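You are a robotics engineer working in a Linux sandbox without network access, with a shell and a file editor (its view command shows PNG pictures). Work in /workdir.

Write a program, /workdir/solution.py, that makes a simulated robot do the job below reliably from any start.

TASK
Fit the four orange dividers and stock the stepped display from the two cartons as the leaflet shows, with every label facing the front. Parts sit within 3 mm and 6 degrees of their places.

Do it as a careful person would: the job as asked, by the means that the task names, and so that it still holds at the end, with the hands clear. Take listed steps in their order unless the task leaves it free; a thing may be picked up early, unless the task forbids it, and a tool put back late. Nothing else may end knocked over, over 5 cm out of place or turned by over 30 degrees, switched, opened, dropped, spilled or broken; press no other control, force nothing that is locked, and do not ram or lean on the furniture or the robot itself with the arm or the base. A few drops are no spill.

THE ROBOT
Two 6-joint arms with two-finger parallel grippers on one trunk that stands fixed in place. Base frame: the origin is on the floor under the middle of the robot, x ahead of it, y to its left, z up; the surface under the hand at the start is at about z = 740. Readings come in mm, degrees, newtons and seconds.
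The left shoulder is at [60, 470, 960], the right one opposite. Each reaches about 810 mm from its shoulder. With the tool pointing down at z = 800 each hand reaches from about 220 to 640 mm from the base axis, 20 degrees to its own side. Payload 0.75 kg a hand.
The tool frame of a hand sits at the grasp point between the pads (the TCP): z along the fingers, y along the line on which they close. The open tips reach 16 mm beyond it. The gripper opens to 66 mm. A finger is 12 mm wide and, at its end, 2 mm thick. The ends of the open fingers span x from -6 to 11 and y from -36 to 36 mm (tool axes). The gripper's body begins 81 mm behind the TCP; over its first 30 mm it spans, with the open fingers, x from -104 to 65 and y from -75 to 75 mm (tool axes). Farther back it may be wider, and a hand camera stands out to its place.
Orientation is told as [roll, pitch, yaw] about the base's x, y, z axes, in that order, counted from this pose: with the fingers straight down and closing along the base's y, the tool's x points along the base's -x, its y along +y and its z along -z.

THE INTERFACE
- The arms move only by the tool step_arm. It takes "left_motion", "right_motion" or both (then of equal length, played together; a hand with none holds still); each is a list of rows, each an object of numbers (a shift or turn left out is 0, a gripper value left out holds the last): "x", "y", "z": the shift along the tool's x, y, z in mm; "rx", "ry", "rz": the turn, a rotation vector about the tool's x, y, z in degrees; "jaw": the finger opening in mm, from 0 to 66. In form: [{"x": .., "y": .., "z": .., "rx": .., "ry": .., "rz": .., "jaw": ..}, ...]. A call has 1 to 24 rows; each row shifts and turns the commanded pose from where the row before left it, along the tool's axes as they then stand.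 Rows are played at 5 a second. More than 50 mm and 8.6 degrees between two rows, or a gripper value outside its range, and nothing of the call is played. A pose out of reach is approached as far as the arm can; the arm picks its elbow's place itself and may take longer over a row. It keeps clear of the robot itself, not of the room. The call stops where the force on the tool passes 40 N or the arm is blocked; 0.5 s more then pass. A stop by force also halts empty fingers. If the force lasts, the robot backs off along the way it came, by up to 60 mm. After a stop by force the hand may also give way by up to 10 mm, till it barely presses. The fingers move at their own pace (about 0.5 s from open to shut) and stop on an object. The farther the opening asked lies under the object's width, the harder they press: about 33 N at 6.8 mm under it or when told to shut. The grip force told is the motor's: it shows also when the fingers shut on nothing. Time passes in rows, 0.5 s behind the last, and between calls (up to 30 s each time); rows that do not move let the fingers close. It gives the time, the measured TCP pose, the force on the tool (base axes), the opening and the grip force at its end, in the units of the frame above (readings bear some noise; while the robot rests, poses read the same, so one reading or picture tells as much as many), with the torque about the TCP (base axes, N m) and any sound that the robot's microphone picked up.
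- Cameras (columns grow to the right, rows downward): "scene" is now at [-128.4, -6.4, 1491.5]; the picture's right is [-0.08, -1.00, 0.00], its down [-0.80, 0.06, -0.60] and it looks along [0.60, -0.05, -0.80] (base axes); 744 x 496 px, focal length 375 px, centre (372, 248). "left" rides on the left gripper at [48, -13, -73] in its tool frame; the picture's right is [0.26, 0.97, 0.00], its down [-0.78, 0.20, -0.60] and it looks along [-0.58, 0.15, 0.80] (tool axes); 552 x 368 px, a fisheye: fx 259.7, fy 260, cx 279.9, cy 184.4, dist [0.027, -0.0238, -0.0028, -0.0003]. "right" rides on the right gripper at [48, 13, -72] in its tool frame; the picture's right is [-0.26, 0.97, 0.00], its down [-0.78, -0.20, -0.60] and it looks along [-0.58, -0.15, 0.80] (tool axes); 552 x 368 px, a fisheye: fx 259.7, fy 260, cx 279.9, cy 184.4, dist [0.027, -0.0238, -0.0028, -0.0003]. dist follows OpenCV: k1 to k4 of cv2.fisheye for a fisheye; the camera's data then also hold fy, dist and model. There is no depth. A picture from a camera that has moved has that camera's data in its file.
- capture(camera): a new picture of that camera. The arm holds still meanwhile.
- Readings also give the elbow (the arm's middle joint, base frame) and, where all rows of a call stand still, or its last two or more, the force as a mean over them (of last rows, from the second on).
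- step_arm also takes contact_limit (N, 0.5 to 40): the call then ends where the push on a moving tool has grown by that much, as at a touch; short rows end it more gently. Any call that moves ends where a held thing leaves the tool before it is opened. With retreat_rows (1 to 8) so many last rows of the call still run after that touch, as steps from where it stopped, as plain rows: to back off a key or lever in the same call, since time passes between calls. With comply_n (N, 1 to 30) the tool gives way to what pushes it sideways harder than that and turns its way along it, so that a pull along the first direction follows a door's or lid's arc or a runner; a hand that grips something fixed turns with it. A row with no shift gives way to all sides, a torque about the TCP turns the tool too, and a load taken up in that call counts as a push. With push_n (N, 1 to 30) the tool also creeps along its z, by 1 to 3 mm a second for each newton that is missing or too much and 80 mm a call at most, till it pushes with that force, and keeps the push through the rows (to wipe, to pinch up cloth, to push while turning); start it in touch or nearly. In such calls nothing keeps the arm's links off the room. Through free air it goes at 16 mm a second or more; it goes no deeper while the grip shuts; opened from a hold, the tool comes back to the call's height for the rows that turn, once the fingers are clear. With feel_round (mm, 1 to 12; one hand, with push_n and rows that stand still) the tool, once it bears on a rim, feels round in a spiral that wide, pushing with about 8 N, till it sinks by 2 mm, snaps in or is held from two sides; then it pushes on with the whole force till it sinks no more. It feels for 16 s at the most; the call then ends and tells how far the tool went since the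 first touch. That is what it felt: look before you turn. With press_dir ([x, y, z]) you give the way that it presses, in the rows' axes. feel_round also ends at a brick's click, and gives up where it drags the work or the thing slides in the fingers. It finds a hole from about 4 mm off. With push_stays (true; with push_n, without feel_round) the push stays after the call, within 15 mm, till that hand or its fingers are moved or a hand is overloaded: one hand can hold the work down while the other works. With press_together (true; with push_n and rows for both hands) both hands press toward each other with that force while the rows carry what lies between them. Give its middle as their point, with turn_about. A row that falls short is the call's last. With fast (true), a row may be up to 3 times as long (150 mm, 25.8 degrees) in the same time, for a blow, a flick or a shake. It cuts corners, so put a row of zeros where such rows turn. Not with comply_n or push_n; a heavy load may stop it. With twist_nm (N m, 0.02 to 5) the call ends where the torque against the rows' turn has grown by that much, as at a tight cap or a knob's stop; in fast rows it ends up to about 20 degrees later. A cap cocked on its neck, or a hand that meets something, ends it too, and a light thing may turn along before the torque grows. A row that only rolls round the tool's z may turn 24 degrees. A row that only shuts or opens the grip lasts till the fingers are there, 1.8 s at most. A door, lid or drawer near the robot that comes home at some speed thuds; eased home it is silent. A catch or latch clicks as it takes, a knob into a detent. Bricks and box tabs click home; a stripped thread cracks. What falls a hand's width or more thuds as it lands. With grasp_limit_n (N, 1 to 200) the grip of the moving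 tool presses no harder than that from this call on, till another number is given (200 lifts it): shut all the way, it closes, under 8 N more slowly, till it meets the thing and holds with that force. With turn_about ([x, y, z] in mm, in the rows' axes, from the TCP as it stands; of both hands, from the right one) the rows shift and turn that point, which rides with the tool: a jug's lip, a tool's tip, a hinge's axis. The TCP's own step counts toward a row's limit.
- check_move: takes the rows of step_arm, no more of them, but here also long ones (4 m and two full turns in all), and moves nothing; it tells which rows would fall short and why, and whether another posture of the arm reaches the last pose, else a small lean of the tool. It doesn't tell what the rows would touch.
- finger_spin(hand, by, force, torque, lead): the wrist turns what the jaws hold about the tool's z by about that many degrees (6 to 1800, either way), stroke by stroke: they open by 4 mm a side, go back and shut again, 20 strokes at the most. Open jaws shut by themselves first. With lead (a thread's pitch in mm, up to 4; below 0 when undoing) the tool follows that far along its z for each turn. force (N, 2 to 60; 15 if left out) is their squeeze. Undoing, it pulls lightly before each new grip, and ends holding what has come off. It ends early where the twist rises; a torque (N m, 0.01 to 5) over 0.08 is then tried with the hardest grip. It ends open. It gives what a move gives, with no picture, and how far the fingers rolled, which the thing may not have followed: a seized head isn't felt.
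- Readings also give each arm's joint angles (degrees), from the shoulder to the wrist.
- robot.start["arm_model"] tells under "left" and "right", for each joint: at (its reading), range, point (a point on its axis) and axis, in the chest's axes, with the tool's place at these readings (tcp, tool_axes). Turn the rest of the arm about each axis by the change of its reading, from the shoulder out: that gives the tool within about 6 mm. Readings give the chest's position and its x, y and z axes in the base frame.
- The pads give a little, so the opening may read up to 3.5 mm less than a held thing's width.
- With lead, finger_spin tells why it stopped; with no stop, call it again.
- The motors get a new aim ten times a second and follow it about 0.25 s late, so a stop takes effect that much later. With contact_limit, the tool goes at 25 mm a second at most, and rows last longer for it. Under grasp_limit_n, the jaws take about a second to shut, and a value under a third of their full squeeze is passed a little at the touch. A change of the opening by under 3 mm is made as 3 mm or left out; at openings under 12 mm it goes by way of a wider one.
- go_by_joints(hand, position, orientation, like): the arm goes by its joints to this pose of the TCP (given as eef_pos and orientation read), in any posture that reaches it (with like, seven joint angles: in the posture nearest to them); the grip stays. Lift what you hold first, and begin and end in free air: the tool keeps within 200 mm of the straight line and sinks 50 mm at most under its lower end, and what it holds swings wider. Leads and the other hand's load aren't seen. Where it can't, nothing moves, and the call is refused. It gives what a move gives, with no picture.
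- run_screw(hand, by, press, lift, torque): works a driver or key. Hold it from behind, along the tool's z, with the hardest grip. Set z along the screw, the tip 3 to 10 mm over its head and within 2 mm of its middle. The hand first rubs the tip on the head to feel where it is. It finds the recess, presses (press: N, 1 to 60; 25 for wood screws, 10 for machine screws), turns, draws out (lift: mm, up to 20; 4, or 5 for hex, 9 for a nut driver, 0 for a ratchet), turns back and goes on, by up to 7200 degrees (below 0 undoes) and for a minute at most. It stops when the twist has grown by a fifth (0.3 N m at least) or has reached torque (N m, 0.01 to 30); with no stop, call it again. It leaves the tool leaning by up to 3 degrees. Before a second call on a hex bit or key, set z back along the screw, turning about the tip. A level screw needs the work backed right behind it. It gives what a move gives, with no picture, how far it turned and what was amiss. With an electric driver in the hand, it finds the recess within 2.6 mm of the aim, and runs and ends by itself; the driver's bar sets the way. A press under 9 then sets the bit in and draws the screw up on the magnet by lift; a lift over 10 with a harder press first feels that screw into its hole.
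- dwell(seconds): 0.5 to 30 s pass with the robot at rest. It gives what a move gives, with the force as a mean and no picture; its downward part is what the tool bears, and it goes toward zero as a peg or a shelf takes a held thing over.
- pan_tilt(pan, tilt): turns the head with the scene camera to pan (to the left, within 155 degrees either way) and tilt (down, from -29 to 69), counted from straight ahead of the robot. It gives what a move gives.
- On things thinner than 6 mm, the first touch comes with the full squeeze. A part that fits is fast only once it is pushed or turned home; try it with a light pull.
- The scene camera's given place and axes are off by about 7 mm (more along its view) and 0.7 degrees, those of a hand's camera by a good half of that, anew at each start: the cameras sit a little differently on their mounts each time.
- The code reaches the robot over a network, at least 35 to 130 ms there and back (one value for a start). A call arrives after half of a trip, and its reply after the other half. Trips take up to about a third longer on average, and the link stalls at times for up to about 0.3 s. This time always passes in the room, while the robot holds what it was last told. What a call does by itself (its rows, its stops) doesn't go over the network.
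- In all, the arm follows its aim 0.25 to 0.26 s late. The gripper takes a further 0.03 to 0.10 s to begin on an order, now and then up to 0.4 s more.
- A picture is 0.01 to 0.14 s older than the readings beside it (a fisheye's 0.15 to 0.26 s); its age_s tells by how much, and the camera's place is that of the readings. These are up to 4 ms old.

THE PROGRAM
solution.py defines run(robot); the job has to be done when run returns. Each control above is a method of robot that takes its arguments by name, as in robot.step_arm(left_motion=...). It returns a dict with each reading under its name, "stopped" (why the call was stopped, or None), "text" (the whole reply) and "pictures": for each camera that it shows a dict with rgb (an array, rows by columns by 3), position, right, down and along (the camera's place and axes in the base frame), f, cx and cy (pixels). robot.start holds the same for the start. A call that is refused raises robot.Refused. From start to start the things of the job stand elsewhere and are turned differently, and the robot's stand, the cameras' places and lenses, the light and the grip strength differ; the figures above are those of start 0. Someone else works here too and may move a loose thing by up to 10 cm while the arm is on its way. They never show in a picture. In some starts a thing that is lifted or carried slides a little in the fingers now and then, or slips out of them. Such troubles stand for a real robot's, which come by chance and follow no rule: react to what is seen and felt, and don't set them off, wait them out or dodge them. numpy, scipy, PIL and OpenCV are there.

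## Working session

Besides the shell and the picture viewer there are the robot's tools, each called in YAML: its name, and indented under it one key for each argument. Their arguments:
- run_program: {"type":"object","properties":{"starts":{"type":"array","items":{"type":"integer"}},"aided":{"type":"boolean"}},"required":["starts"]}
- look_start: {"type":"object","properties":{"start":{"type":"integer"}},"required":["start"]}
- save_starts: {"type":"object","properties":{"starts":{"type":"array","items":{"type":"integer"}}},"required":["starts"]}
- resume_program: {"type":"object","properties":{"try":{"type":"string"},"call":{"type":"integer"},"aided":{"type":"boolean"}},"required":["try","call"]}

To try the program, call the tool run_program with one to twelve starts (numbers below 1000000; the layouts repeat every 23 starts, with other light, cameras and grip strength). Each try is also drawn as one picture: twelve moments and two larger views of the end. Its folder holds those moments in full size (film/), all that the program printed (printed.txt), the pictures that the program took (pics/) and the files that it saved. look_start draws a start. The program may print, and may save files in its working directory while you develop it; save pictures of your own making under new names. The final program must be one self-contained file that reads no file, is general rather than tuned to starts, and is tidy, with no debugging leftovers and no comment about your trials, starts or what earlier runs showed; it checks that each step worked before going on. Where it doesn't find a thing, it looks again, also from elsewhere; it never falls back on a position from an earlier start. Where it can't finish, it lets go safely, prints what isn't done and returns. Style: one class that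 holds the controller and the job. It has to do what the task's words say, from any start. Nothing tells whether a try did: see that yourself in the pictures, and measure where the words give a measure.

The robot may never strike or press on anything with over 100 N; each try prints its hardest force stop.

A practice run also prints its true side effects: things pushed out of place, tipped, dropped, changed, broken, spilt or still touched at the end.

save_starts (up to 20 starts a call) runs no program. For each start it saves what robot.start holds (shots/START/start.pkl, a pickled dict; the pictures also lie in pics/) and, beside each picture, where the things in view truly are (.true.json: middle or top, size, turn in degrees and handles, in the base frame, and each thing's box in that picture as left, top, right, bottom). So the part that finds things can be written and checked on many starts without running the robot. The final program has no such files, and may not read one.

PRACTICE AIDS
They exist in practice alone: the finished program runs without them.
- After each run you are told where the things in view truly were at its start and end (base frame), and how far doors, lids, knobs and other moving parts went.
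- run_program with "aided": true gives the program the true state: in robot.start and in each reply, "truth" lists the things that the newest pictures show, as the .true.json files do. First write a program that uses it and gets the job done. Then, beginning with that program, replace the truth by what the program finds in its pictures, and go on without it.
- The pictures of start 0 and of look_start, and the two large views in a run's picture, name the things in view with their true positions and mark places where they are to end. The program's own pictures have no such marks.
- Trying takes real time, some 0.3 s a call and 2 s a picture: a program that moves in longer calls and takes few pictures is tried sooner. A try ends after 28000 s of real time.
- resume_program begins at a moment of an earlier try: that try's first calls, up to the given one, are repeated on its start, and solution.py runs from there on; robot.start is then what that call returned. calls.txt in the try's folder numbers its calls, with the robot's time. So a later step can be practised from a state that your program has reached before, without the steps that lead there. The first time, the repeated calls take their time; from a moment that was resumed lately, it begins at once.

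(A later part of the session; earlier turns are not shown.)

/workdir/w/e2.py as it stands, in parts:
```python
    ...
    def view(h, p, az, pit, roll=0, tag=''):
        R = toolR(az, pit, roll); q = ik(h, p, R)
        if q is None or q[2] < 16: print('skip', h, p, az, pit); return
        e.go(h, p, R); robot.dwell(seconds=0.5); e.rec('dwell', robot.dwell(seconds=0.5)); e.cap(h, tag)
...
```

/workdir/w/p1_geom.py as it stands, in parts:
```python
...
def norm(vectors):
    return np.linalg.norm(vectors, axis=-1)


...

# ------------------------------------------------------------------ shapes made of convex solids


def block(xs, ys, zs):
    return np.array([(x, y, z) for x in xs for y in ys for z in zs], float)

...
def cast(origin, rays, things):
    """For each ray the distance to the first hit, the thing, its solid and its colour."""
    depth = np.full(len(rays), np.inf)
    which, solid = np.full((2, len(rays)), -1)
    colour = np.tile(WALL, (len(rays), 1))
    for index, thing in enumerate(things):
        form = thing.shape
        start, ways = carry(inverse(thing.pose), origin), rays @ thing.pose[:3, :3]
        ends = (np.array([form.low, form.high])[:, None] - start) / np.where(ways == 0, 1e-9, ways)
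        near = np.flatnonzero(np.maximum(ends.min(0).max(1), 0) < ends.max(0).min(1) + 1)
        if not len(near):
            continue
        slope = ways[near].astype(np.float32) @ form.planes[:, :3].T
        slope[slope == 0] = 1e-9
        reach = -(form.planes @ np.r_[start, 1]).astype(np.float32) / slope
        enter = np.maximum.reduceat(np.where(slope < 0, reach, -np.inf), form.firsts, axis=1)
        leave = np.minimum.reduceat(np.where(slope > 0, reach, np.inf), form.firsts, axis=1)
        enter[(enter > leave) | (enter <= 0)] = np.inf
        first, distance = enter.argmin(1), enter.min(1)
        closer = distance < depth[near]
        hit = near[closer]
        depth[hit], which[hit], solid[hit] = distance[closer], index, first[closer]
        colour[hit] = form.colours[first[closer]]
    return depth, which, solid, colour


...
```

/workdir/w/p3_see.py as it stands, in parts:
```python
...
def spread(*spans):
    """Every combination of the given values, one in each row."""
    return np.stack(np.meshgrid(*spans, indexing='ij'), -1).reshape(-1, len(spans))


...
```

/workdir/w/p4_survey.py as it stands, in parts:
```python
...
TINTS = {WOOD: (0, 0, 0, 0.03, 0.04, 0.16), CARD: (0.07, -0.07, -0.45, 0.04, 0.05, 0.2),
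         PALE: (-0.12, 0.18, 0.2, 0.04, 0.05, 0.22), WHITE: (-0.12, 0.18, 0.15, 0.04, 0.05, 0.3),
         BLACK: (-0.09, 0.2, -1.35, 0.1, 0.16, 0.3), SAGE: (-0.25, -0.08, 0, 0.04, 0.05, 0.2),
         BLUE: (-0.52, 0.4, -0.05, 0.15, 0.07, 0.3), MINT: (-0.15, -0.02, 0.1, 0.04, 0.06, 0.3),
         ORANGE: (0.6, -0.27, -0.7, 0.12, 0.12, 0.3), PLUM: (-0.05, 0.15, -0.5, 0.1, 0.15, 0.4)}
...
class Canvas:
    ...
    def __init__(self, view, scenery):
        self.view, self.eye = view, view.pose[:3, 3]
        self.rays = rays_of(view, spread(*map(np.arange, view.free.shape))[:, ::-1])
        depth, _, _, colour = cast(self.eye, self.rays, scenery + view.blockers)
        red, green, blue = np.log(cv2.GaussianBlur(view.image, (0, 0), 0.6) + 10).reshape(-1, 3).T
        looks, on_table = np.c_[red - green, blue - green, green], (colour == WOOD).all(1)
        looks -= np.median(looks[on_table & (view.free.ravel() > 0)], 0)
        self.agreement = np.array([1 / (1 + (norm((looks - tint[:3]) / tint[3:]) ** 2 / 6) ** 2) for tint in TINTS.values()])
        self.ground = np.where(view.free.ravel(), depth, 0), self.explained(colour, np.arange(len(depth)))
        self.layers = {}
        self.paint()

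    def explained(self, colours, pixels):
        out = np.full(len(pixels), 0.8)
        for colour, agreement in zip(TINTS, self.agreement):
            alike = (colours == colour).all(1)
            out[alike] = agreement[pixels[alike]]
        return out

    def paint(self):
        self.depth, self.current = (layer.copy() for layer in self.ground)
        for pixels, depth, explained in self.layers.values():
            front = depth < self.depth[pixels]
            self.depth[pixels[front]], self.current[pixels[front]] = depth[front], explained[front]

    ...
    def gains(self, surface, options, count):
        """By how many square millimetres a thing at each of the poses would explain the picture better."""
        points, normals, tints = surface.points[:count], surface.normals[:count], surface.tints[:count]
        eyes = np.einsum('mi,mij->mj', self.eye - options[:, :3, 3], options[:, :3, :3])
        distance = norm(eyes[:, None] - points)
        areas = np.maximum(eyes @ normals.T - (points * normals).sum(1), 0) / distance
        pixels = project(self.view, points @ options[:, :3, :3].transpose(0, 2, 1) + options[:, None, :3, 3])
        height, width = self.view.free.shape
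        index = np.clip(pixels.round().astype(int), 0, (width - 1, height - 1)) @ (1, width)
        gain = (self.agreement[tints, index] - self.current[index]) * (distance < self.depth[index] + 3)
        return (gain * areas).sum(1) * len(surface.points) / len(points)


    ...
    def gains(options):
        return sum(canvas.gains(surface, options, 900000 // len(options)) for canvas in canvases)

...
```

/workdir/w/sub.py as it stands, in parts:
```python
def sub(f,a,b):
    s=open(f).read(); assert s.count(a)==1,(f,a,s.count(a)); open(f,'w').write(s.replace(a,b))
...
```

```bash
cd /workdir/w; sed -n 261,520p p8_job.py; cat rec.py e9.py res.py mem.py
```

```text
    def insert(self, hand, grasp, target):
        """Takes a divider to its slot, lowers it and works it to and fro till it sinks in."""
        thing = self.arms[hand].held
        if lean(target) > 3 and norm(difference(self.tool(hand) @ thing.in_hand, target)) < 10:
            return self.shove(hand, grasp, target)
        for _ in range(3):
            self.bring(hand, target @ grasp.tool, LIFT + 20)
            swing = difference(inverse(grasp.tool), thing.in_hand)[4]
            if swing < 14:
                break
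            self.tip_back(hand, grasp, swing)
        self.glide(hand, shifted(self.holding(hand, grasp, target), Z * (SLOT_DEPTH + 14)), rest=3)
        self.watch_load(hand)
        tool, offset = self.holding(hand, grasp, target), np.zeros(3)
        self.glide(hand, shifted(tool, Z * (SLOT_DEPTH + 6)), stride=4, free=False)
        for hop in range(14):
            rises = SLOT_DEPTH + np.array([7, 2, -7][hop == 0:])
            self.glide(hand, *(shifted(tool, offset + Z * rise) for rise in rises), stride=4.6, free=False)
            miss = self.miss(hand, target)
            self.trace('hop', miss.round(1), difference(self.tool(hand), tool)[3:].round(1))  # DEV
            if -miss[2] < SLOT_DEPTH - 3 or hop % 3 == 2:
                sways = (0,) if hop < 2 else (0, 4, -5, 0)
                self.glide(hand, *(shifted(tool, offset / 2 + sway * target[:3, 0] - Z * 4) for sway in sways),
                           stride=4, rest=3, free=False)
                self.trace('seat', self.miss(hand, target).round(1))  # DEV
                if self.miss(hand, target)[2] > -4:
                    self.watch_load(hand)
                    return self.shove(hand, grasp, self.settled(thing))
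            offset[:2] = np.clip(offset + 0.5 * miss, -4, 4)[:2]
        raise Trouble('the divider does not go into its slot')

    def settled(self, thing):
        """A divider's pose moved along its slot toward the lower end, if the other end rests on the slot's rim."""
        slope = thing.pose[2, 0]
        return shifted(thing.pose, -7 * np.sign(slope) * (abs(slope) > 0.06) * thing.pose[:3, 0] * [1, 1, 0])

    def shove(self, hand, grasp, target):
        """Slides the held divider along its slot to the target, and lets it drop in."""
        tool = target @ inverse(self.arms[hand].held.in_hand)
        if norm(difference(self.tool(hand), tool)) > 3:
            self.glide(hand, tool, stride=3, free=False)
        self.release(hand, grasp, target)

    def lean_in(self, hand, grasp, target):
        """Sets a divider leaning into the mouth of a far slot, and rights it with one finger so that it drops in."""
        arm, inward = self.arms[hand], -SIDES[hand]
        for _ in range(6):
            self.hover(hand, grasp, shifted(target, Z * 6), 0.8)
            self.glide(hand, shifted(self.tool(hand), -8 * Z), stride=3, rest=3, free=False)
            self.watch_load(hand)
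            self.trace('dip', self.miss(hand, target).round(1), arm.held.pose[2, :2])  # DEV
            if self.miss(hand, target)[2] > -2 and abs(arm.held.pose[2, 0]) < 0.05:
                break
        else:
            raise Trouble('the divider misses its slot')
        slot = self.stances(arm.held)[0]
        tools = np.array([slot @ tool_pose((-18, inward, 38), inward * azimuth, 60) @ pose((0, inward * 7, -FINGERTIP))
                          for azimuth in range(8, 36, 2)])
        tool = tools[np.isfinite(self.strain(hand, tools)).argmax()]
        self.send(hand, [], 14, rest=2)
        arm.held.pose, arm.held = slot, None
        self.glide(hand, tool, stride=3, free=False)
        self.glide(hand, backed(tool, grasp), rest=3)

    def tip_back(self, hand, grasp, swing):
        """Draws a divider that has swung nose down over the lip of the back tier, which turns it back in the fingers."""
        thing, strokes = self.arms[hand].held, []
        pivot = carry(inverse(thing.in_hand), grasp.contact)
        for y in (-170, -90, -47, -5, 70, 120, 170):
            lip = self.display.pose @ pose((BACK_LIP[0], y, BACK_LIP[1]))
            frames = [lip @ pose(turn=Y * angle) @ pose(-24 * X) for angle in np.linspace(swing, 0, 8)]
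            tools = np.array([pose(carry(frame, pivot), (lip @ grasp.tool)[:3, :3]) @ pose(-grasp.contact) for frame in frames])
            gap = min(self.clearance(hand, joints, 4, self.obstacles(thing)) for joints in joints_for(hand, tools))
            if gap > 5 and not self.in_the_way(thing, frames[-1]):
                strokes.append((self.strain(hand, tools).max(), y, tools, frames[-1]))
        if not strokes or not np.isfinite(min(strokes)[0]):
            raise Trouble('the divider has swung round in the fingers')
        tools, level = min(strokes)[2:]
        self.visit(hand, pulled_in(hand, shifted(tools[0], 25 * X + 30 * Z)))
        self.glide(hand, shifted(tools[0], 25 * X + 2 * Z), *tools, shifted(tools[-1], -3 * Z), stride=4, free=False)
        thing.in_hand = inverse(tools[-1]) @ level

    def release(self, hand, grasp, target):
        arm = self.arms[hand]
        thing, here = arm.held, self.tool(hand)
        left_at = here @ thing.in_hand
        thing.pose = pose((*left_at[:2, 3], target[2, 3]), Z * heading(left_at))
        self.send(hand, [], self.opening(hand, thing, here, grasp), rest=3)
        arm.held = None
        self.glide(hand, backed(here, grasp), rest=3)

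    # -------------------------------------------------------------- the job

    def is_home(self, thing, place, tolerance):
        """Whether a thing is within so many millimetres and twice as many degrees of a place; a slot guides its divider."""
        off = difference(self.display.pose @ place.pose, thing.pose)
        if thing.shape is DIVIDER:
            return norm(off[:2]) < 3.5 and abs(off[2]) < 2.5 and abs(thing.pose[2, 0]) < 0.06 and abs(thing.pose[1, 0]) < 0.1
        return norm(off[:2]) < tolerance and abs(off[2]) < 3 and abs(off[5]) < 2 * tolerance

    def choose(self, place):
        """Gives the place one of the free things of its kind, so that the others can reach their places too."""
        places = [other for other in self.places if other.shape is place.shape and other.thing is None]
        taken = [other.thing for other in self.places]
        free = [thing for thing in self.things if thing.shape is place.shape and thing not in taken]
        if not free:
            raise Trouble(f'no {place.shape.name} is in sight')
        costs = np.zeros((len(places), len(free)))
        for row, column in np.ndindex(costs.shape if len(free) > 1 else (0, 0)):
            goal = self.display.pose @ places[row].pose
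            leg = self.plan(free[column], goal)
            cost = 0 if norm(free[column].pose[:3, 3] - goal[:3, 3]) < 25 else 5 + (leg.cost if leg else 30)
            costs[row, column] = 1.5 * cost - 200 if places[row] is place else cost
        pairs = dict(zip(*linear_sum_assignment(costs)))
        place.thing = free[pairs[places.index(place)]]

    def make_room(self, thing, goal):
        """Plans to set aside what takes up a thing's goal, lies on the thing or keeps the hand from it."""
        near = [other for other in self.obstacles(thing) if other.shape in GOODS and not other.home
                and norm(other.pose[:2, 3] - thing.pose[:2, 3]) < 150]
        near.sort(key=lambda other: other.pose[0, 3] / 2 + norm(other.pose[:2, 3] - thing.pose[:2, 3]) - other.shape.high[2])
        for other in self.in_the_way(thing, goal) + self.lying_on(thing) + near:
            place = next(place for place in self.places[::-1] if place.shape is other.shape and place.thing in (None, other))
            other.home = False
            if not other.known:
                self.inspect(other)
            if leg := self.plan(other, self.display.pose @ place.pose, direct=False):
                return leg
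        raise Trouble(f'the {thing.shape.name} cannot be brought to its place')

    def fill(self, place):
        """Brings a thing to the place, and takes it up again till it is seen to stand there exactly."""
        if place.thing is None:
            self.choose(place)
        thing, correction, misses = place.thing, np.zeros(6), 0
        for _ in range(10):
            if not thing.known:
                self.inspect(thing)
            if self.is_home(thing, place, min(1.2 + 0.2 * misses, 2.3)):
                thing.home = True
                return
            goal = self.display.pose @ place.pose
            close = thing.shape is not DIVIDER and norm(difference(thing.pose, goal)) < 10
            caught = thing.shape is DIVIDER and abs(thing.pose[2, 0]) > 0.06 and norm(difference(thing.pose, goal)[:3]) < 15
            leg = caught and misses < 3 and self.plan(thing, self.settled(thing)) or self.plan(thing, nudged(goal, correction))
            far = not leg and thing.shape is DIVIDER and self.plan_leaning(thing, goal)
            leg = leg or far or self.make_room(thing, goal)
            self.trace('leg', leg)  # DEV
            self.pick(leg.hand, leg.thing, leg.grasp)
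            if leg.thing.shape is not DIVIDER:
                self.put(leg.hand, leg.grasp, leg.target, 0.7 if leg.last else 6)
            else:
                (self.lean_in if far and leg.last else self.insert)(leg.hand, leg.grasp, leg.target)
            if leg.last:
                self.inspect(thing, 7)
                correction += close * np.clip(difference(thing.pose, goal), -3, 3) * [0.4, 0.4, 0, 0, 0, 0.4]
                misses += 1
        raise Trouble(f'the {place.shape.name} does not stay in its place')

    def list_places(self):
        """The places in the leaflet's order, and within each of its steps the farthest first."""
        def distance(place):
            return min(norm((self.display.pose @ place.pose)[:2, 3] - shoulder(hand)[:2]) for hand in SIDES)

        steps = [[Record(shape=form, pose=pose(spot), thing=None, troubles=0) for form, *spot in step] for step in STEPS]
        self.places = [place for step in steps for place in sorted(step, key=distance, reverse=True)]

    def open_places(self):
        return [place for place in self.places if not (place.thing and place.thing.home)]

    def recheck(self):
        """Looks once more at everything in the display."""
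        for place in self.places:
            if place.thing and place.thing.home:
                place.thing.home = False
                self.inspect(place.thing, 7)
                place.thing.home = self.is_home(place.thing, place, 2.6)

    def grips(self, hand):
        """Whether the thing that the hand took is still between its fingers."""
        arm = self.arms[hand]
        return arm.held and arm.jaw > (0.6 * arm.held.grasp.width if arm.held.shape is not DIVIDER else SHUT)

    def let_go(self, hand):
        """Puts what the hand still holds back, or else on the table, and takes the hand clear."""
        arm = self.arms[hand]
        thing = arm.held
        for attempt in range(4):
            with suppress(Trouble):
                if arm.held:
                    self.send(hand, [], rest=8)
                if self.grips(hand):
                    spare = sorted(self.stations(thing), key=lambda spot: self.strain(hand, spot @ thing.grasp.tool))
                    self.glide(hand, raised(hand, self.tool(hand), 25), free=False)
                    set_down = self.insert if thing.shape is DIVIDER else self.put
                    set_down(hand, thing.grasp, spare[0] if spare and attempt else thing.origin)
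        if arm.held and arm.jaw > SHUT:
            with suppress(Trouble):
                self.send(hand, [shifted(arm.aim, -Z * depth) for depth in range(10, 250, 10)], contact_limit=8)
        if not arm.parked:
            if arm.held:
                self.things.remove(thing)
            here, arm.held = self.tool(hand), None
            self.send(hand, [], min(max(arm.jaw + 12, 30), OPEN), rest=3)
            if self.clearance(hand, self.joints(hand), arm.jaw, self.obstacles()) < 40:
                with suppress(Trouble):
                    self.glide(hand, raised(hand, here @ pose(-20 * Z), 30), free=False)
        self.park(hand)

    def work(self):
        """Fills the places in their order; after any trouble it frees the hands and surveys the table anew."""
        checked = fresh = False
        for _ in range(60):
            waiting = [place for place in self.open_places() if place.troubles < 5]
            if not waiting and checked:
                return
            try:
                if not fresh:
                    for hand in SIDES:
                        self.let_go(hand)
                    self.survey()
                    fresh = True
                if waiting:
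                    checked = False
                    self.fill(waiting[0])
                else:
                    self.recheck()
                    checked = True
            except Trouble as trouble:
                print(f'Looking again: {trouble}.')
                fresh = False
                for place in waiting[:1]:
                    place.troubles += 1

    def run(self):
        try:
            self.find_display()
            self.survey(close=False)
            for hand in SIDES:
                self.calibrate(hand)
            self.list_places()
            self.work()
        except Trouble as trouble:
            print(f'Giving up with nothing done: {trouble}.')
        for hand in SIDES:
            try:
                self.let_go(hand)
            except Trouble as trouble:
                print(f'The {hand} hand may not be clear: {trouble}.')
        for place in self.open_places():
            print(f'Not done: the {place.shape.name} at {place.pose[:2, 3]} in the display.')


import pickle, time, io, glob, os, traceback
np.set_printoptions(suppress=True, precision=2, linewidth=200)
SHAPES = {k: v for k, v in list(globals().items()) if isinstance(v, Record) and hasattr(v, 'planes')}
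class Pk(pickle.Pickler):
    def persistent_id(s, o):
        if isinstance(o, Record):
            for k, v in SHAPES.items():
                if v is o: return k
            if hasattr(o, 'planes'): return 'F1' if o is FINGERS[1] else 'F-1' if o is FINGERS[-1] else 'none'
    def reducer_override(s, o):
        if type(o) is Record: return types_ns, (), vars(o)
        return NotImplemented
from argparse import Namespace as types_ns
class Up(pickle.Unpickler):
    def persistent_load(s, k): return None if k == 'none' else FINGERS[int(k[1:])] if k in ('F1', 'F-1') else SHAPES[k]
    def find_class(s, m, n): return Record if n == 'Namespace' else super().find_class(m, n)
def dumps(o): f = io.BytesIO(); Pk(f).dump(o); return f.getvalue()
def loads_(b): return Up(io.BytesIO(b)).load()
class Rec:
    """records all calls"""
    def __init__(s, robot): s.r = robot; s.start = robot.start; s.Refused = robot.Refused; s.log = [('start', {}, robot.start)]; s.truth = robot.start.get('truth'); s.base = 0; s.seen = {}
    def __getattr__(s, name):
        def call(**k):
            rep = getattr(s.r, name)(**k); s.log.append((name, k, rep))
            if rep.get('truth'):
                s.truth = rep['truth']
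                if k.get('camera') == 'scene': s.seen = dict(enumerate(s.truth))
            return rep
        return call
    @property
    def n(s): return len(s.log) - 1 + s.base
NAMES = {'shelf divider': DIVIDER, 'divider rest': REST, 'shallow carton': CARTON, 'baby talc bottle': TALC, 'body spray can': CAN, 'blue gel bottle': GEL,
         'mint toothpaste box': BOX, 'cotton swab tub': TUB, 'school glue bottle': GLUE}
def from_truth(tr):
    return [Record(shape=NAMES[t['name']], pose=pose((*t['centre'][:2], t['foot_top_z'][0]), (0, 0, t['yaw'] + 90)), known=False, tilt=t['tilt'], centre=t['centre']) for t in tr if t['name'] in NAMES]
def vs_truth(r, form, frame):
    c = [t for t in from_truth(r.truth or []) if t.shape is form]
    if not c: return ''
    mid = carry(frame, Z * form.high[2] / 2); t = min(c, key=lambda t: norm(t.centre - mid))
    return 'true-est %s yaw %.1f tilt %d z0 %d' % ((t.centre - mid).round(1), wrapped(heading(t.pose) - heading(frame), form.period), t.tilt, t.pose[2, 3])
_locate, _held = locate, locate_held
LAST = Record()
def locate(*a):
    f = _locate(*a)
    if getattr(LAST, 'view', None) is not a[0] or f.match > LAST.found.match: LAST.found = f
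    LAST.view = a[0]; return f
def locate_held(*a): LAST.found = _held(*a); return LAST.found
class Dev(Stocker):
    looks, states = [], {}
    def state(s): return dumps({k: v for k, v in vars(s).items() if k != 'robot'})
    def mark(s): Dev.states[s.robot.n] = s.state()
    def trace(s, tag, *a):
        if tag == 'leg':
            l = a[0]; g = l.grasp.tool; T = l.target @ g
            a = (l.thing.shape.name, l.hand, 'pitch %.0f az %.0f' % (np.degrees(np.arccos(-g[2, 2])), heading(T @ pose(turn=Y * 180))), g[:3, 3], 'to', l.target[:3, 3].round(), l.last, round(l.cost, 1), 't', round(time.time() - T0))
            print('#%d' % s.robot.n, end=' ')
        else: print('     ', end='')
        print(tag, *a)
    def keep(s, kind, hand, thing, args, before):
        Dev.looks.append(dict(kind=kind, hand=hand, index=s.things.index(thing), args=args, state=before, n=s.robot.n, after=thing.pose))
    def look(s, hand, thing, span, any_heading=False):
        b = s.state(); ok = super().look(hand, thing, span, any_heading); f = LAST.found; s.keep('look', hand, thing, (span, any_heading), b)
        home = [p for p in s.places if p.thing is thing]; off = difference(s.display.pose @ home[0].pose, thing.pose) if home else [99]
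        print('   #%d look %s %s m %.2f l %.2f' % (s.robot.n, thing.shape.name, bool(ok), f.match, f.label), vs_truth(s.robot, thing.shape, f.pose), 'OFF %s' % off[[0, 1, 2, 5]].round(1) if norm(off[:3]) < 20 else '')
        return ok
    def watch_load(s, hand):
        thing = s.arms[hand].held; b = s.state(); old = thing.in_hand; standing = thing.portrait is None; out = super().watch_load(hand); s.keep('held', hand, thing, (standing,), b)
        print('   #%d held jaw %.1f %s moved %s lean %.1f' % (s.robot.n, s.arms[hand].jaw, 'first' if standing else 'm %.2f l %.2f' % (LAST.found.match, LAST.found.label), difference(old @ thing.grasp.tool @ pose(thing.grasp.contact), thing.in_hand @ thing.grasp.tool @ pose(thing.grasp.contact)).round(1), lean(thing.pose)), vs_truth(s.robot, thing.shape, thing.pose))
        return out
    def fill(s, place): s.mark(); return super().fill(place)
    def survey(s, close=True):
        s.mark(); n = s.robot.n; super().survey(close); tr = from_truth(s.robot.seen.values()); out = []
        for f in s.things:
            c = [norm(t.pose[:2, 3] - f.pose[:2, 3]) for t in tr if t.shape is f.shape]
            if not f.home: out.append('%s %s' % (getattr(f.shape, 'name', 'box')[:4], '%.0f' % min(c) if c else f.pose[:3, 3].round()))
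        print('#%d survey' % n, *out)
    def pick(s, *a): s.mark(); return super().pick(*a)
    def put(s, *a): s.mark(); return super().put(*a)
    def insert(s, *a): s.mark(); return super().insert(*a)
    def lean_in(s, *a): s.mark(); return super().lean_in(*a)
T0 = time.time(); SHOW = False
def session(robot, body, resume=None):
    r = Rec(robot); out = sys.stdout; sys.stdout = open('trace.txt', 'w', buffering=1)
    if resume:
        s = Dev.__new__(Dev); L = pickle.load(open(glob.glob('/workdir/runs/%s*/log.pkl' % resume[0])[0], 'rb')); vars(s).update(loads_(L['states'][resume[1]])); s.robot = r; r.base = resume[1]
    else: s = Dev(r)
    try: body(r, s)
    except Exception: traceback.print_exc(file=sys.stdout)
    finally:
        s.mark(); print('calls', r.n, 'time', round(time.time() - T0)); sys.stdout = out; T = open('trace.txt').readlines()
        print(''.join(l for l in T if SHOW or l[0] not in ' #')[-2500 - 9000 * SHOW:], 'legs', sum(' leg ' in l for l in T))
        for _, _, rep in r.log:
            for p in (rep.get('pictures') or {}).values(): p['rgb'] = cv2.imencode('.png', np.asarray(p['rgb']))[1]
        pickle.dump(dict(log=r.log, base=r.base, looks=Dev.looks, states=Dev.states), open('log.pkl', 'wb'))
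import sys
def body(r, s):
    if not s.places: s.run()
    else:
        s.work()
        for h in SIDES: s.let_go(h)
        print('open', [p.shape.name for p in s.open_places()])
    r.capture(camera='scene')
def run(robot): session(robot, body, RESUME)
RESUME = None
RESUME=('017_start22',72)
from dev import *
import resource, tracemalloc
L=runlog('025_start119'); ks=sorted(L['states']); print(ks[:4]); n=ks[1]
caps=[i for i,(k,a,_) in enumerate(L['log']) if k=='capture' and i>n][:7]; print(caps)
s=revive(L,L['states'][n]); views=[]
for i in caps:
    s.note([r for k,_,r in L['log'][:i] if k!='capture'][-1]); c,p=picture(L,i)
    if c=='scene': v=make_view(p); v.pose=v.guess=s.display.pose@s.head
    else: s.robot.capture=lambda camera:{'pictures':{camera:p}}; v=s.snap(c)
    views.append(v)
del L; s.things=[]
tracemalloc.start(); t0=time.time(); c=Canvas(views[0],s.obstacles()); print('canvas',[x>>20 for x in tracemalloc.get_traced_memory()]); del c; tracemalloc.reset_peak()
r=find_things(views,list(STOCK),s.obstacles()); print([x>>20 for x in tracemalloc.get_traced_memory()],time.time()-t0, resource.getrusage(0).ru_maxrss>>10)
```

```bash
cd /workdir/w; export OMP_NUM_THREADS=1 OPENBLAS_NUM_THREADS=1; mkdir -p bak25; cp p[1-8]_*.py bak25/; cat sub.py; cat dev.py; cat mock.py
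cat > ed.py <<'E'
from sub import *
sub('p1_geom.py','''    """For each ray the distance to the first hit, the thing, its solid and its colour."""
''','''    """For each ray the distance to the first hit, the thing, its solid and its colour."""
    if len(rays) > BATCH:
        parts = [cast(origin, rays[first:first + BATCH], things) for first in range(0, len(rays), BATCH)]
        return tuple(np.concatenate(part) for part in zip(*parts))
''')
sub('p1_geom.py','''# ------------------------------------------------------------------ shapes made of convex solids

''','''# ------------------------------------------------------------------ shapes made of convex solids

BATCH = 10000

''')
sub('p4_survey.py','''spread(*map(np.arange, view.free.shape))[:, ::-1])
''','''spread(*map(np.arange, view.free.shape))[:, ::-1]).astype(np.float32)
''')
sub('p4_survey.py','''        self.agreement = np.array([1 / (1 + (norm((looks - tint[:3]) / tint[3:]) ** 2 / 6) ** 2) for tint in TINTS.values()])
        self.ground = np.where(view.free.ravel(), depth, 0), self.explained(colour, np.arange(len(depth)))
''','''        self.agreement = np.array([np.float16(1 / (1 + (norm((looks - tint[:3]) / tint[3:]) ** 2 / 6) ** 2))
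                                   for tint in TINTS.values()])
        self.ground = np.float32([np.where(view.free.ravel(), depth, 0), self.explained(colour, np.arange(len(depth)))])
''')
sub('p4_survey.py','''        self.depth, self.current = (layer.copy() for layer in self.ground)
''','''        self.depth, self.current = self.ground.copy()
''')
sub('p4_survey.py','''surface.normals[:count], surface.tints[:count]
''','''surface.normals[:count], surface.tints[:count]
        if len(options) * len(points) > 5 * BATCH:
            return np.concatenate([self.gains(surface, half, count) for half in np.array_split(options, 2)])
''')
E
python3 ed.py; ./mk.sh rec.py e9.py; python3 mem.py
```

```text
def sub(f,a,b):
    s=open(f).read(); assert s.count(a)==1,(f,a,s.count(a)); open(f,'w').write(s.replace(a,b))
def cut(f,a,b,new):
    s=open(f).read(); i=s.index(a); j=s.index(b,i) if b else len(s); open(f,'w').write(s[:i]+new+s[j:])
import sys, pickle, glob, json, os, time
exec(compile(''.join(open(_f).read() for _f in sorted(glob.glob(os.path.dirname(os.path.abspath(__file__))+'/p[1-8]_*.py'))),'/workdir/solution.py','exec'))
np.set_printoptions(suppress=True, precision=2, linewidth=170)
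def loadpic(f):
    f=f[:-4] if f.endswith('.png') else f
    d=json.load(open(f+'.json')); d['rgb']=cv2.imread(f+'.png')[:,:,::-1].copy(); return d
def save(n,im): cv2.imwrite(n,np.ascontiguousarray(im[...,::-1]))
def show(view,things,others=None,sc=2,g=.7,flip=True,roi=None):
    im=np.clip(view.image/np.percentile(view.image[...,1],97)*.9,0,1)**g*255
    im=cv2.resize(im.astype(np.uint8),None,fx=sc,fy=sc,interpolation=cv2.INTER_CUBIC)
    for t in things:
        m=outline(view,t,[o for o in (things if others is None else others) if o is not t]); px=project(view,carry(t.pose,t.shape.edge[m.index]))
        if not len(px): continue
        off,ok=find_edges(view,px,m,2)
        for u,k in zip(px,ok): cv2.circle(im,tuple((((u+.5)*sc-.5)*16).round().astype(int).tolist()),12,(0,255,0) if k else (255,0,0),-1,cv2.LINE_AA,4)
    if roi is not None: im=im[int(roi[1]*sc):int(roi[3]*sc),int(roi[0]*sc):int(roi[2]*sc)]
    return np.ascontiguousarray(im[::-1,::-1]) if flip and view.dist is not None else im
def grid(ims,cols):
    H=max(i.shape[0] for i in ims); W=max(i.shape[1] for i in ims)
    ims=[cv2.copyMakeBorder(i,0,H-i.shape[0],0,W-i.shape[1],0) for i in ims]
    while len(ims)%cols: ims.append(np.zeros_like(ims[0]))
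    return np.vstack([np.hstack(ims[i:i+cols]) for i in range(0,len(ims),cols)])
def edge_ids(form):
    """for each edge sample: the two corner indices (global) and the share between them"""
    out=np.zeros((len(form.edge),3)); base=0
    for k,(c,_) in enumerate(form.parts):
        for i in np.flatnonzero(form.owner==k):
            d=c-form.edge[i]; u=unit(form.along[i]); t=d@u; on=norm(d-t[:,None]*u)<1e-4
            a=np.flatnonzero(on&(t<0)); b=np.flatnonzero(on&(t>0)); a=a[t[a].argmax()]; b=b[t[b].argmin()]
            out[i]=base+a,base+b,-t[a]/(t[b]-t[a])
        base+=len(c)
    return out[:,0].astype(int),out[:,1].astype(int),out[:,2]
def param_rates(make,p,form):
    """d(edge sample)/d(param): (n,3,k)"""
    a,b,t=edge_ids(form); C=form.corners; out=[]
    for k in range(len(p)):
        q=np.array(p,float); q[k]+=.01; D=(np.vstack([x[0] for x in make(q)])-C)/.01; out.append(D[a]*(1-t[:,None])+D[b]*t[:,None])
    return np.stack(out,-1)
def ori2R(o): return Rotation.from_euler('xyz', o, degrees=True).as_matrix() @ np.diag([-1.,1,-1])
def read_pose(rep,h): return pose(rep[h+'_eef_pos'],ori2R(rep[h+'_orientation']))
def truth_pose(t): return pose((*t['centre'][:2],t['foot_top_z'][0]),(0,0,t['yaw']+90))
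def T_(shape,p,**k): return Record(shape=shape,pose=p,guess=p,**k)
class Fake:
    Refused=KeyError
    def __init__(s,start): s.start=start
def restore(run):
    L=pickle.load(open(glob.glob(f'../runs/{run}*/log.pkl')[0],'rb')); s=Stocker(Fake(L['log'][0][2]))
    for f in glob.glob(f'../runs/{run}*/recal.pkl'): L.update(pickle.load(open(f,'rb')))
    s.errors,s.sightings,s.display_guess=L['errors'],L['sightings'],L['guess']; s.display.pose=L['display']
    def snap(n):
        s.note([r for k,_,r in L['log'][:n] if k!='capture'][-1]); s.robot.capture=lambda camera:L['log'][n][2]
        c=L['log'][n][1]['camera']
        return make_view(L['log'][n][2]['pictures'][c]) if c=='scene' else s.snap(c)
    L['caps']=[n for n,(k,a,_) in enumerate(L['log']) if k=='capture']
    return s,L,snap

def wire(im,view,T,parts,sc,col=(255,0,0)):
    for c in parts:
        f=shape([(c,BLACK)],1.5); px=project(view,carry(T,f.edge))
        for u in px: cv2.circle(im,tuple((((u+.5)*sc-.5)*16).round().astype(int).tolist()),8,col,-1,cv2.LINE_AA,4)
    return im

def names(): return {'shelf divider': DIVIDER, 'divider rest': REST, 'shallow carton': CARTON, 'baby talc bottle': TALC, 'body spray can': CAN, 'blue gel bottle': GEL,
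         'mint toothpaste box': BOX, 'cotton swab tub': TUB, 'school glue bottle': GLUE}
def things_of(tr): return [T_(names()[t['name']],truth_pose(t),name=t['name']) for t in tr if t['name'] in names()]
def upright(view,centre,size,px=420,g=.8):
    """pinhole crop looking at centre, z up"""
    eye=view.pose[:3,3]; f=unit(centre-eye); r=unit(np.cross(f,Z)); d=np.cross(f,r); a=np.linspace(-size/2,size/2,px)
    P=centre+a[None,:,None]*r+a[:,None,None]*d; im=lookup(view.image,project(view,P),cv2.INTER_CUBIC)
    return (np.clip(im/np.percentile(view.image[...,1],97)*.9,0,1)**g*255).astype(np.uint8)
def with_cartons(th):
    th=[t for t in th if t.name!='shallow carton']
    for n,rel in(('blue gel bottle',pose((0,-45,4),(0,0,70))),('baby talc bottle',pose((80,45,4),(0,0,35)))):
        t=[t for t in th if t.name==n][0]; th.append(T_(CARTON,t.pose@inverse(rel),name='shallow carton',home=False))
    return th
_src=open(os.path.dirname(os.path.abspath(__file__))+'/rec.py').read()
exec(_src[:_src.index('class Rec:')])
def runlog(run):
    L=pickle.load(open(glob.glob(f'/workdir/runs/{run}*/log.pkl')[0],'rb'))
    return L
def picture(L,n):
    k,a,rep=L['log'][n-L.get('base',0)]; p=dict(rep['pictures'][a['camera']])
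    if p['rgb'].ndim<3: p['rgb']=cv2.imdecode(p['rgb'],1)
    return a['camera'],p
def revive(L,state,n=None):
    s=Stocker.__new__(Stocker); vars(s).update(loads_(state)); s.robot=Record(Refused=KeyError,capture=lambda camera:{'pictures':{camera:picture(L,n)[1]}}); s.trace=lambda *a:None
    return s
def aims_of(L):
    """per step_arm call: hand, commanded joints per row, read joints after"""
    log=L['log']; out=[]
    if L.get('base'): st=loads_(L['states'][min(L['states'])]); aim={h:st['arms'][h].aim for h in SIDES}
    else: aim={h:read_pose(log[0][2],h) for h in SIDES}
    for n,(k,a,rep) in enumerate(log):
        if k!='step_arm': continue
        for h in SIDES:
            if h+'_motion' in a:
                P=[]
                for r in a[h+'_motion']: aim[h]=aim[h]@pose([r.get(c,0) for c in 'xyz'],[r.get(c,0) for c in('rx','ry','rz')]); P.append(aim[h])
                out.append(Record(n=n+L.get('base',0),hand=h,cmd=joints_for(h,np.array(P)),q=np.array(rep[h+'_joint angles'])[[0,1,3,4,5,6]],read=joints_for(h,read_pose(rep,h)),jaw=rep[h+'_grip_width'],stopped=rep['stopped'],force=np.array(rep[h+'_wrist_force']),time=rep['time'],text=rep['text']))
    return out
# runs the job's logic on an ideal robot with ideal sight: mock.py "layouts"
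from dry import *
import dev, dry
class Bot:
    class Refused(Exception): pass
    def __init__(s,start): s.start=start; s.cmd={h:read_pose(start,h) for h in SIDES}; s.jaw={h:66. for h in SIDES}; s.n=0; s.rng=np.random.default_rng(0); s.want=None
    def reply(s):
        out=dict(stopped=None,text='')
        for h in SIDES:
            q=joints_for(h,s.cmd[h]); tq=loads(chain(h,q)); T=chain(h,q+sag(tq)-drag(tq)*s.job.arms[h].way+s.rng.normal(0,.06,6))[-1]
            out.update({h+'_eef_pos':T[:3,3],h+'_orientation':Rotation.from_matrix(T[:3,:3]*[-1,1,-1]).as_euler('xyz',degrees=True),h+'_grip_width':s.jaw[h],h+'_joint angles':[0]*7,h+'_wrist_force':[0,0,0]})
        return out
    def step_arm(s,**k):
        s.n+=1
        for h in SIDES:
            for r in k.get(h+'_motion',[]):
                assert np.all(np.isfinite(list(r.values())))
                s.cmd[h]=s.cmd[h]@pose([r.get(c,0) for c in 'xyz'],[r.get(c,0) for c in('rx','ry','rz')])
                if 'jaw' in r: s.jaw[h]=r['jaw'] or (s.want.width-1.5 if 'grasp_limit_n' in k else 0)
        return s.reply()
class Ideal(Stocker):
    def trace(s,tag,*a):
        if tag=='leg': l=a[0]; g=l.grasp.tool; s.out.append('%s:%s%d%s'%(l.thing.shape.name[:3],l.hand[0],np.degrees(np.arccos(np.clip(-(l.thing.pose@g)[2,2],-1,1))).round(),'' if l.last else '>'))
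    def look(s,hand,thing,span,any_heading=False):  thing.known=True; thing.pose=s.stances(thing)[0]; return Record(label=1,match=1)
    def watch_load(s,hand): t=s.arms[hand].held; t.pose=s.tool(hand)@t.in_hand; t.portrait=t.shape
    def survey(s,close=True):
        for t in s.all:
            if t not in s.things: s.things.append(t)
    def pick(s,hand,thing,grasp): s.robot.want=grasp; return super().pick(hand,thing,grasp)
def ideal(n):
    w=world(n); r=Bot(w.robot.start); s=r.job=Ideal(r); s.display.pose=w.display.pose; s.things=w.things; s.all=list(w.things); s.out=[]; s.list_places(); return s
def play(s,n=''):
    t0=time.time(); s.work()
    for h in SIDES: s.let_go(h)
    print(n,' '.join(s.out),'| open',[p.shape.name for p in s.open_places()],'calls',s.robot.n,'%.0fs'%(time.time()-t0),flush=True)
if __name__=='__main__':
    for n in eval(sys.argv[1]): play(ideal(n),n)
1981 ../solution.py
[4, 57, 71, 73]
[58, 60, 62, 64, 67, 69, 71]
canvas [16, 55]
[0, 104] 28.181429147720337 287
```

```bash
cd /workdir/w; cat e11.py; head -c 3500 ../runs/026_start131/why.txt; cat dry.py
```

```text
def run(robot):
    s = Stocker(robot); first = True
    for hand, y in (('right', -80), ('right', -300), ('left', 0)):
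        for az, pitch in ((0, 0), (60, 0), (90, 0), (0, 24), (60, 24), (90, 45), (0, -15)):
            out = []
            for z in (765, 790, 820, 850):
                least = None
                for x in range(270, 160, -15):
                    goal = tool_pose((x, y, z), -az * SIDES[hand], pitch); over = shifted(goal, Z * 150); rows = []; aim = s.arms[hand].aim
                    if not np.isfinite(strain(joints_for(hand, goal))): least = str(least) + 's'; break
                    for g in (over, goal):
                        rows.append(dict(zip(('x', 'y', 'z', 'rx', 'ry', 'rz'), (difference(aim, g).reshape(2, 3) @ aim[:3, :3]).ravel().tolist()))); aim = g
                    text = robot.check_move(**{hand + '_motion': rows})['text']
                    if first: print(text[:300]); good = text[:40]; first = False
                    if text[:40] != good: open('why.txt', 'a').write('%s %s %s\n' % ((hand, x, y, z, az, pitch), text[:400].replace('\n', ' '), '')); break
                    least = x
                out.append(least)
            print(hand, y, az, pitch, out)
('right', 195, -80, 765, 0, 0) right hand would fall short: row 2 (row 2: the arm would meet the robot's body; short by 31.0 mm and 0.0 degrees; no clear posture reaches the last pose from here; it does with the tool turned by [0.0, 15.0, 0.0] degrees about the base axes) 
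('right', 195, -80, 790, 0, 0) right hand would fall short: row 2 (row 2: the arm would meet the robot's body; short by 5.0 mm and 0.0 degrees; no clear posture reaches the last pose from here; it does with the tool turned by [-11.0, 11.0, 0.0] degrees about the base axes) 
('right', 180, -80, 820, 0, 0) right hand would fall short: row 2 (row 2: the arm would meet the robot's body; short by 34.0 mm and 0.0 degrees; no clear posture reaches the last pose from here) 
('right', 165, -80, 850, 0, 0) right hand would fall short: row 2 (row 2: the arm would meet the robot's body; short by 4.0 mm and 0.0 degrees; no clear posture reaches the last pose from here) 
('right', 225, -80, 765, 60, 0) right hand would fall short: row 2 (row 2: the arm would meet the robot's body; short by 55.0 mm and 0.0 degrees; no clear posture reaches the last pose from here; it does with the tool turned by [-8.0, 29.0, 0.0] degrees about the base axes) 
('right', 225, -80, 790, 60, 0) right hand would fall short: row 2 (row 2: the arm would meet the robot's body; short by 25.0 mm and 0.0 degrees; no clear posture reaches the last pose from here; it does with the tool turned by [-4.0, 14.0, 0.0] degrees about the base axes) 
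('right', 210, -80, 820, 60, 0) right hand would fall short: row 2 (row 2: the arm would meet the robot's body; short by 25.0 mm and 0.0 degrees; no clear posture reaches the last pose from here) 
('right', 195, -80, 850, 60, 0) right hand would fall short: row 2 (row 2: the arm would meet the robot's body; short by 4.0 mm and 0.0 degrees; no clear posture reaches the last pose from here; it does with the tool turned by [7.0, 13.0, 0.0] degrees about the base axes) 
('right', 225, -80, 765, 90, 0) right hand would fall short: row 2 (row 2: the arm would meet the robot's body; short by 51.0 mm and 0.0 degrees; no clear posture reaches the last pose from here; it does with the tool turned by [-11.0, 11.0, 0.0] degrees about the base axes) 
('right', 225, -80, 790, 90, 0) right hand would fall short: row 2 (row 2: the arm would meet the robot's body; short by 23.0 mm and 0.0 degrees; no clear posture reaches the last pose from here; it does with the tool turned by [-11.0, 11.0, 0.0] degrees about the base axes) 
('right', 210, -80, 820, 90, 0) right hand would fall short: row 2 (row 2: the arm would meet the robot's body; short by 26.0 mm and 0.0 degrees; no clear posture reaches the last pose from here) 
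('right', 180, -80, 850, 90, 0) right hand would fall short: row 2 (row 2: the arm would meet the robot's body; short by 4.0 mm and 0.0 degrees; no clear posture reaches the last pose from here; it does with the tool turned by [0.0, 15.0, 0.0] degrees about the base axes) 
('right', 255, -80, 765, 0, 24) right hand would fall short: row 2 (row 2: the arm would meet the robot's body; short by 28.0 mm and 0.0 degrees; no clear posture reaches the last pose from here; it does with the tool turned by [0.0, 15.0, 0.0] degrees about the base axes) 
('right', 240, -80, 790, 0, 24) right hand would fall short: row 2 (row 2: the arm would meet the robot's body; short by 6.0 mm and 0.0 degrees; no clear posture reaches the last pose from here; it does with the tool turned by [-10.0, 11from dev import *
from fin import origin
LAY=pickle.load(open('lay.pkl','rb'))
PACK={'left':[(TALC,80,45,35),(TALC,80,-50,-50),(BOX,-10,0,0),(BOX,-85,0,0)],'right':[(CAN,85,45,60),(CAN,85,-45,-45),(GEL,0,-45,70),(TUB,0,45,-65),(TUB,-85,-45,40),(GLUE,-85,45,-55)]}
def world(n):
    st=pickle.load(open(f'../shots/{n}/start.pkl','rb')); s=Stocker(Fake(st)); s.display.pose=pose((*origin(n),740)); tr={}
    for f in glob.glob(f'../shots/{n}/pics/*.true.json'):
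        for t in json.load(open(f))['things']: tr[t['name'],tuple(t['centre'])]=t
    s.things=things_of(tr.values())
    for t in s.things:
        t.known=True; t.home=False
        if t.shape is DIVIDER and t.pose[0,0]<0: t.pose=turned(t.pose,180)
    try: s.things=with_cartons(s.things)
    except IndexError: pass
    return s
if __name__=='__main__':
  for n in eval(sys.argv[1]):
    s=world(n); s.list_places(); out=[]; t0=time.time()
    for p in s.places:
        s.choose(p); t=p.thing
        for k in range(5):
            try: leg=s.plan(t,s.display.pose@p.pose) or s.make_room(t,s.display.pose@p.pose)
            except Trouble as e: out.append(p.shape.name[:3].upper()+'-FAIL'); break
            g=leg.grasp.tool; T=leg.target@g
            out.append('%s:%s%d/%d%s(%.1f)'%(leg.thing.shape.name[:3],leg.hand[0],np.degrees(np.arccos(-g[2,2])).round(),g[2,3] if t.shape is not DIVIDER else g[0,3],'' if leg.last else '>',leg.cost)); leg.thing.pose=leg.target
            if leg.last: t.home=True; break
    print(n,s.display.pose[:2,3].round(),len(s.things),' '.join(out),'%.0fs'%(time.time()-t0),flush=True)
```

```bash
cd /workdir/runs; ls 025_start118 025_start118/film; grep -n -v '^      hop\|^      reach' 025_start118/trace.txt | tail -42 | cut -c1-190
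```

```text
025_start118:
calls.txt
film
film.png
log.pkl
pics
printed.txt
solution.py
trace.txt

025_start118/film:
00_0s.png
01_65s.png
02_120s.png
03_237s.png
04_388s.png
05_593s.png
06_858s.png
07_1058s.png
08_1306s.png
09_1505s.png
10_1675s.png
11_1885s.png
330:#661 survey box 7 box 808 tub 15 glue 6 box [ 413. -173.  739.]
331:   #677 look tub False m 0.24 l 0.00 true-est [  5.   -9.1 -17.1] yaw 175.6 tilt 90 z0 734 
332:   #681 look tub False m 0.23 l 0.41 true-est [ -6.2  -6.7 -13.6] yaw -121.6 tilt 90 z0 734 
333:   #685 look tub False m 0.23 l 0.08 true-est [ 28.5 -23.6 -15.2] yaw 174.8 tilt 90 z0 734 
334:Looking again: the tub is not where it was.
335:#688 survey box 1 box 809 tub 14 glue 5 box [ 412. -175.  739.]
336:   #704 look tub False m 0.24 l 0.00 true-est [  4.7  -2.5 -18.2] yaw 175.0 tilt 90 z0 734 
337:   #708 look tub False m 0.20 l 0.45 true-est [ -8.   -6.9 -13.6] yaw -113.9 tilt 90 z0 734 
338:   #713 look tub False m 0.23 l 0.31 true-est [ 34.6  15.1 -18.6] yaw 174.7 tilt 90 z0 734 
339:Looking again: the tub is not where it was.
340:#716 survey box 6 box 808 tub 15 glue 6 box [ 413. -173.  739.]
341:   #732 look tub False m 0.32 l 0.02 true-est [ 12.6   2.1 -16.8] yaw 175.6 tilt 90 z0 734 
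342:   #736 look tub False m 0.20 l 0.44 true-est [ -7.4  -5.6 -15.3] yaw -118.0 tilt 90 z0 734 
343:   #741 look tub False m 0.20 l 0.25 true-est [ 35.1  13.2 -18.9] yaw 174.4 tilt 90 z0 734 
344:Looking again: the tub is not where it was.
345:#744 survey box 6 box 807 tub 13 glue 5 box [ 411. -173.  739.]
346:   #760 look glue True m 0.57 l 0.76 true-est [-5.1  0.2  2.3] yaw -0.6 tilt 0 z0 744 
347:#760 leg glue right pitch 24 az -30 [-3.87  2.24 96.05] to [ 565. -269.  750.] True 0.2 t 1904
348:   #763 look glue True m 0.57 l 0.86 true-est [-4.2  1.   2.5] yaw 0.7 tilt 0 z0 744 
349:     reach [-0.4 -0.8 -0.4]
350:   #767 held jaw 16.9 first moved [-0.1  0.  -0.   0.1 -0.  -0.1] lean 0.1 true-est [-4.3  1.1  3.5] yaw 0.7 tilt 0 z0 744
351:   #771 held jaw 16.9 m 0.69 l 0.86 moved [ 1.2  1.  -0.5 -0.3  0.3 -0. ] lean 0.7 true-est [-4.3 -2.1  2.5] yaw 1.0 tilt 0 z0 794
352:     hop [-0.5  1.7  0.6] [0.5 0.1 0.2]
353:     hop [ 0.3 -0.3 -0.9] [-0.1  0.1 -0.2]
354:   #776 held jaw 16.9 m 0.67 l 0.84 moved [-0.3  0.3 -0.2 -0.1  0.   0.1] lean 0.3 true-est [-3.5 -2.2  1.8] yaw 1.0 tilt 0 z0 755
355:     hop [ 0.1 -0.5 -1.1] [-0.1  0.1 -0.2]
356:   #780 look glue True m 0.53 l 0.86 true-est [-3.4 -2.4  1.1] yaw 1.2 tilt 0 z0 752 OFF [-0.4 -0.5  0.1 -0.1]
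357:   #783 look divider True m 0.61 l 0.00 true-est [-4.6 -1.5  1.9] yaw 0.7 tilt 0 z0 786 OFF [ 0.1 -0.  -0.2 -0.6]
358:   #785 look divider True m 0.65 l 0.00 true-est [-4.6 -2.1  1.6] yaw -0.2 tilt 0 z0 786 OFF [ 0.3 -0.   0.   0.4]
359:   #787 look divider True m 0.58 l 0.00 true-est [-4.4 -0.8  2.6] yaw -0.6 tilt 5 z0 752 OFF [-0.1 -1.1 -1.   0.7]
360:   #790 look divider True m 0.62 l 0.00 true-est [-4.6 -2.2  2.4] yaw 1.0 tilt 0 z0 752 OFF [ 0.2  0.3 -0.7 -0.9]
361:   #793 look talc True m 0.63 l 0.82 true-est [-3.  -1.3  2.5] yaw 0.0 tilt 0 z0 786 OFF [-0.8  0.4 -0.2  0.1]
362:   #798 look talc True m 0.62 l 0.88 true-est [-4.3 -1.1  3. ] yaw 0.9 tilt 0 z0 786 OFF [-0.7 -0.5 -0.7 -0.8]
363:   #801 look can True m 0.43 l 0.82 true-est [-3.8 -1.1  1.7] yaw 1.2 tilt 0 z0 786 OFF [ 0.2  0.4  0.1 -0.1]
364:   #803 look can True m 0.47 l 0.85 true-est [-3.6 -0.9  1.9] yaw 0.2 tilt 0 z0 786 OFF [ 0.2  0.3 -0.1  0.9]
365:   #806 look gel True m 0.52 l 0.86 true-est [-2.8 -2.3  1.3] yaw -0.0 tilt 0 z0 786 OFF [-0.5 -0.8  0.3 -0.9]
366:   #810 look toothpaste True m 0.79 l 0.86 true-est [-4.8 -1.4  2.4] yaw 0.1 tilt 0 z0 752 OFF [ 0.5  1.2 -0.8 -0. ]
367:   #812 look toothpaste True m 0.78 l 0.94 true-est [-4.5 -1.3  2. ] yaw -0.3 tilt 0 z0 785 OFF [ 0.2 -0.  -0.7 -0.6]
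368:   #816 look tub True m 0.63 l 0.81 true-est [-3.9 -2.2  2.3] yaw 0.5 tilt 0 z0 752 OFF [-0.3  0.1 -0.4 -0.4]
369:   #819 look glue True m 0.55 l 0.85 true-est [-3.4 -2.3  1. ] yaw 1.1 tilt 0 z0 752 OFF [-0.5 -0.5  0.1 -0. ]
370:Not done: the tub at [ 48.5 -85.1] in the display.
371:calls 823 time 2048
```

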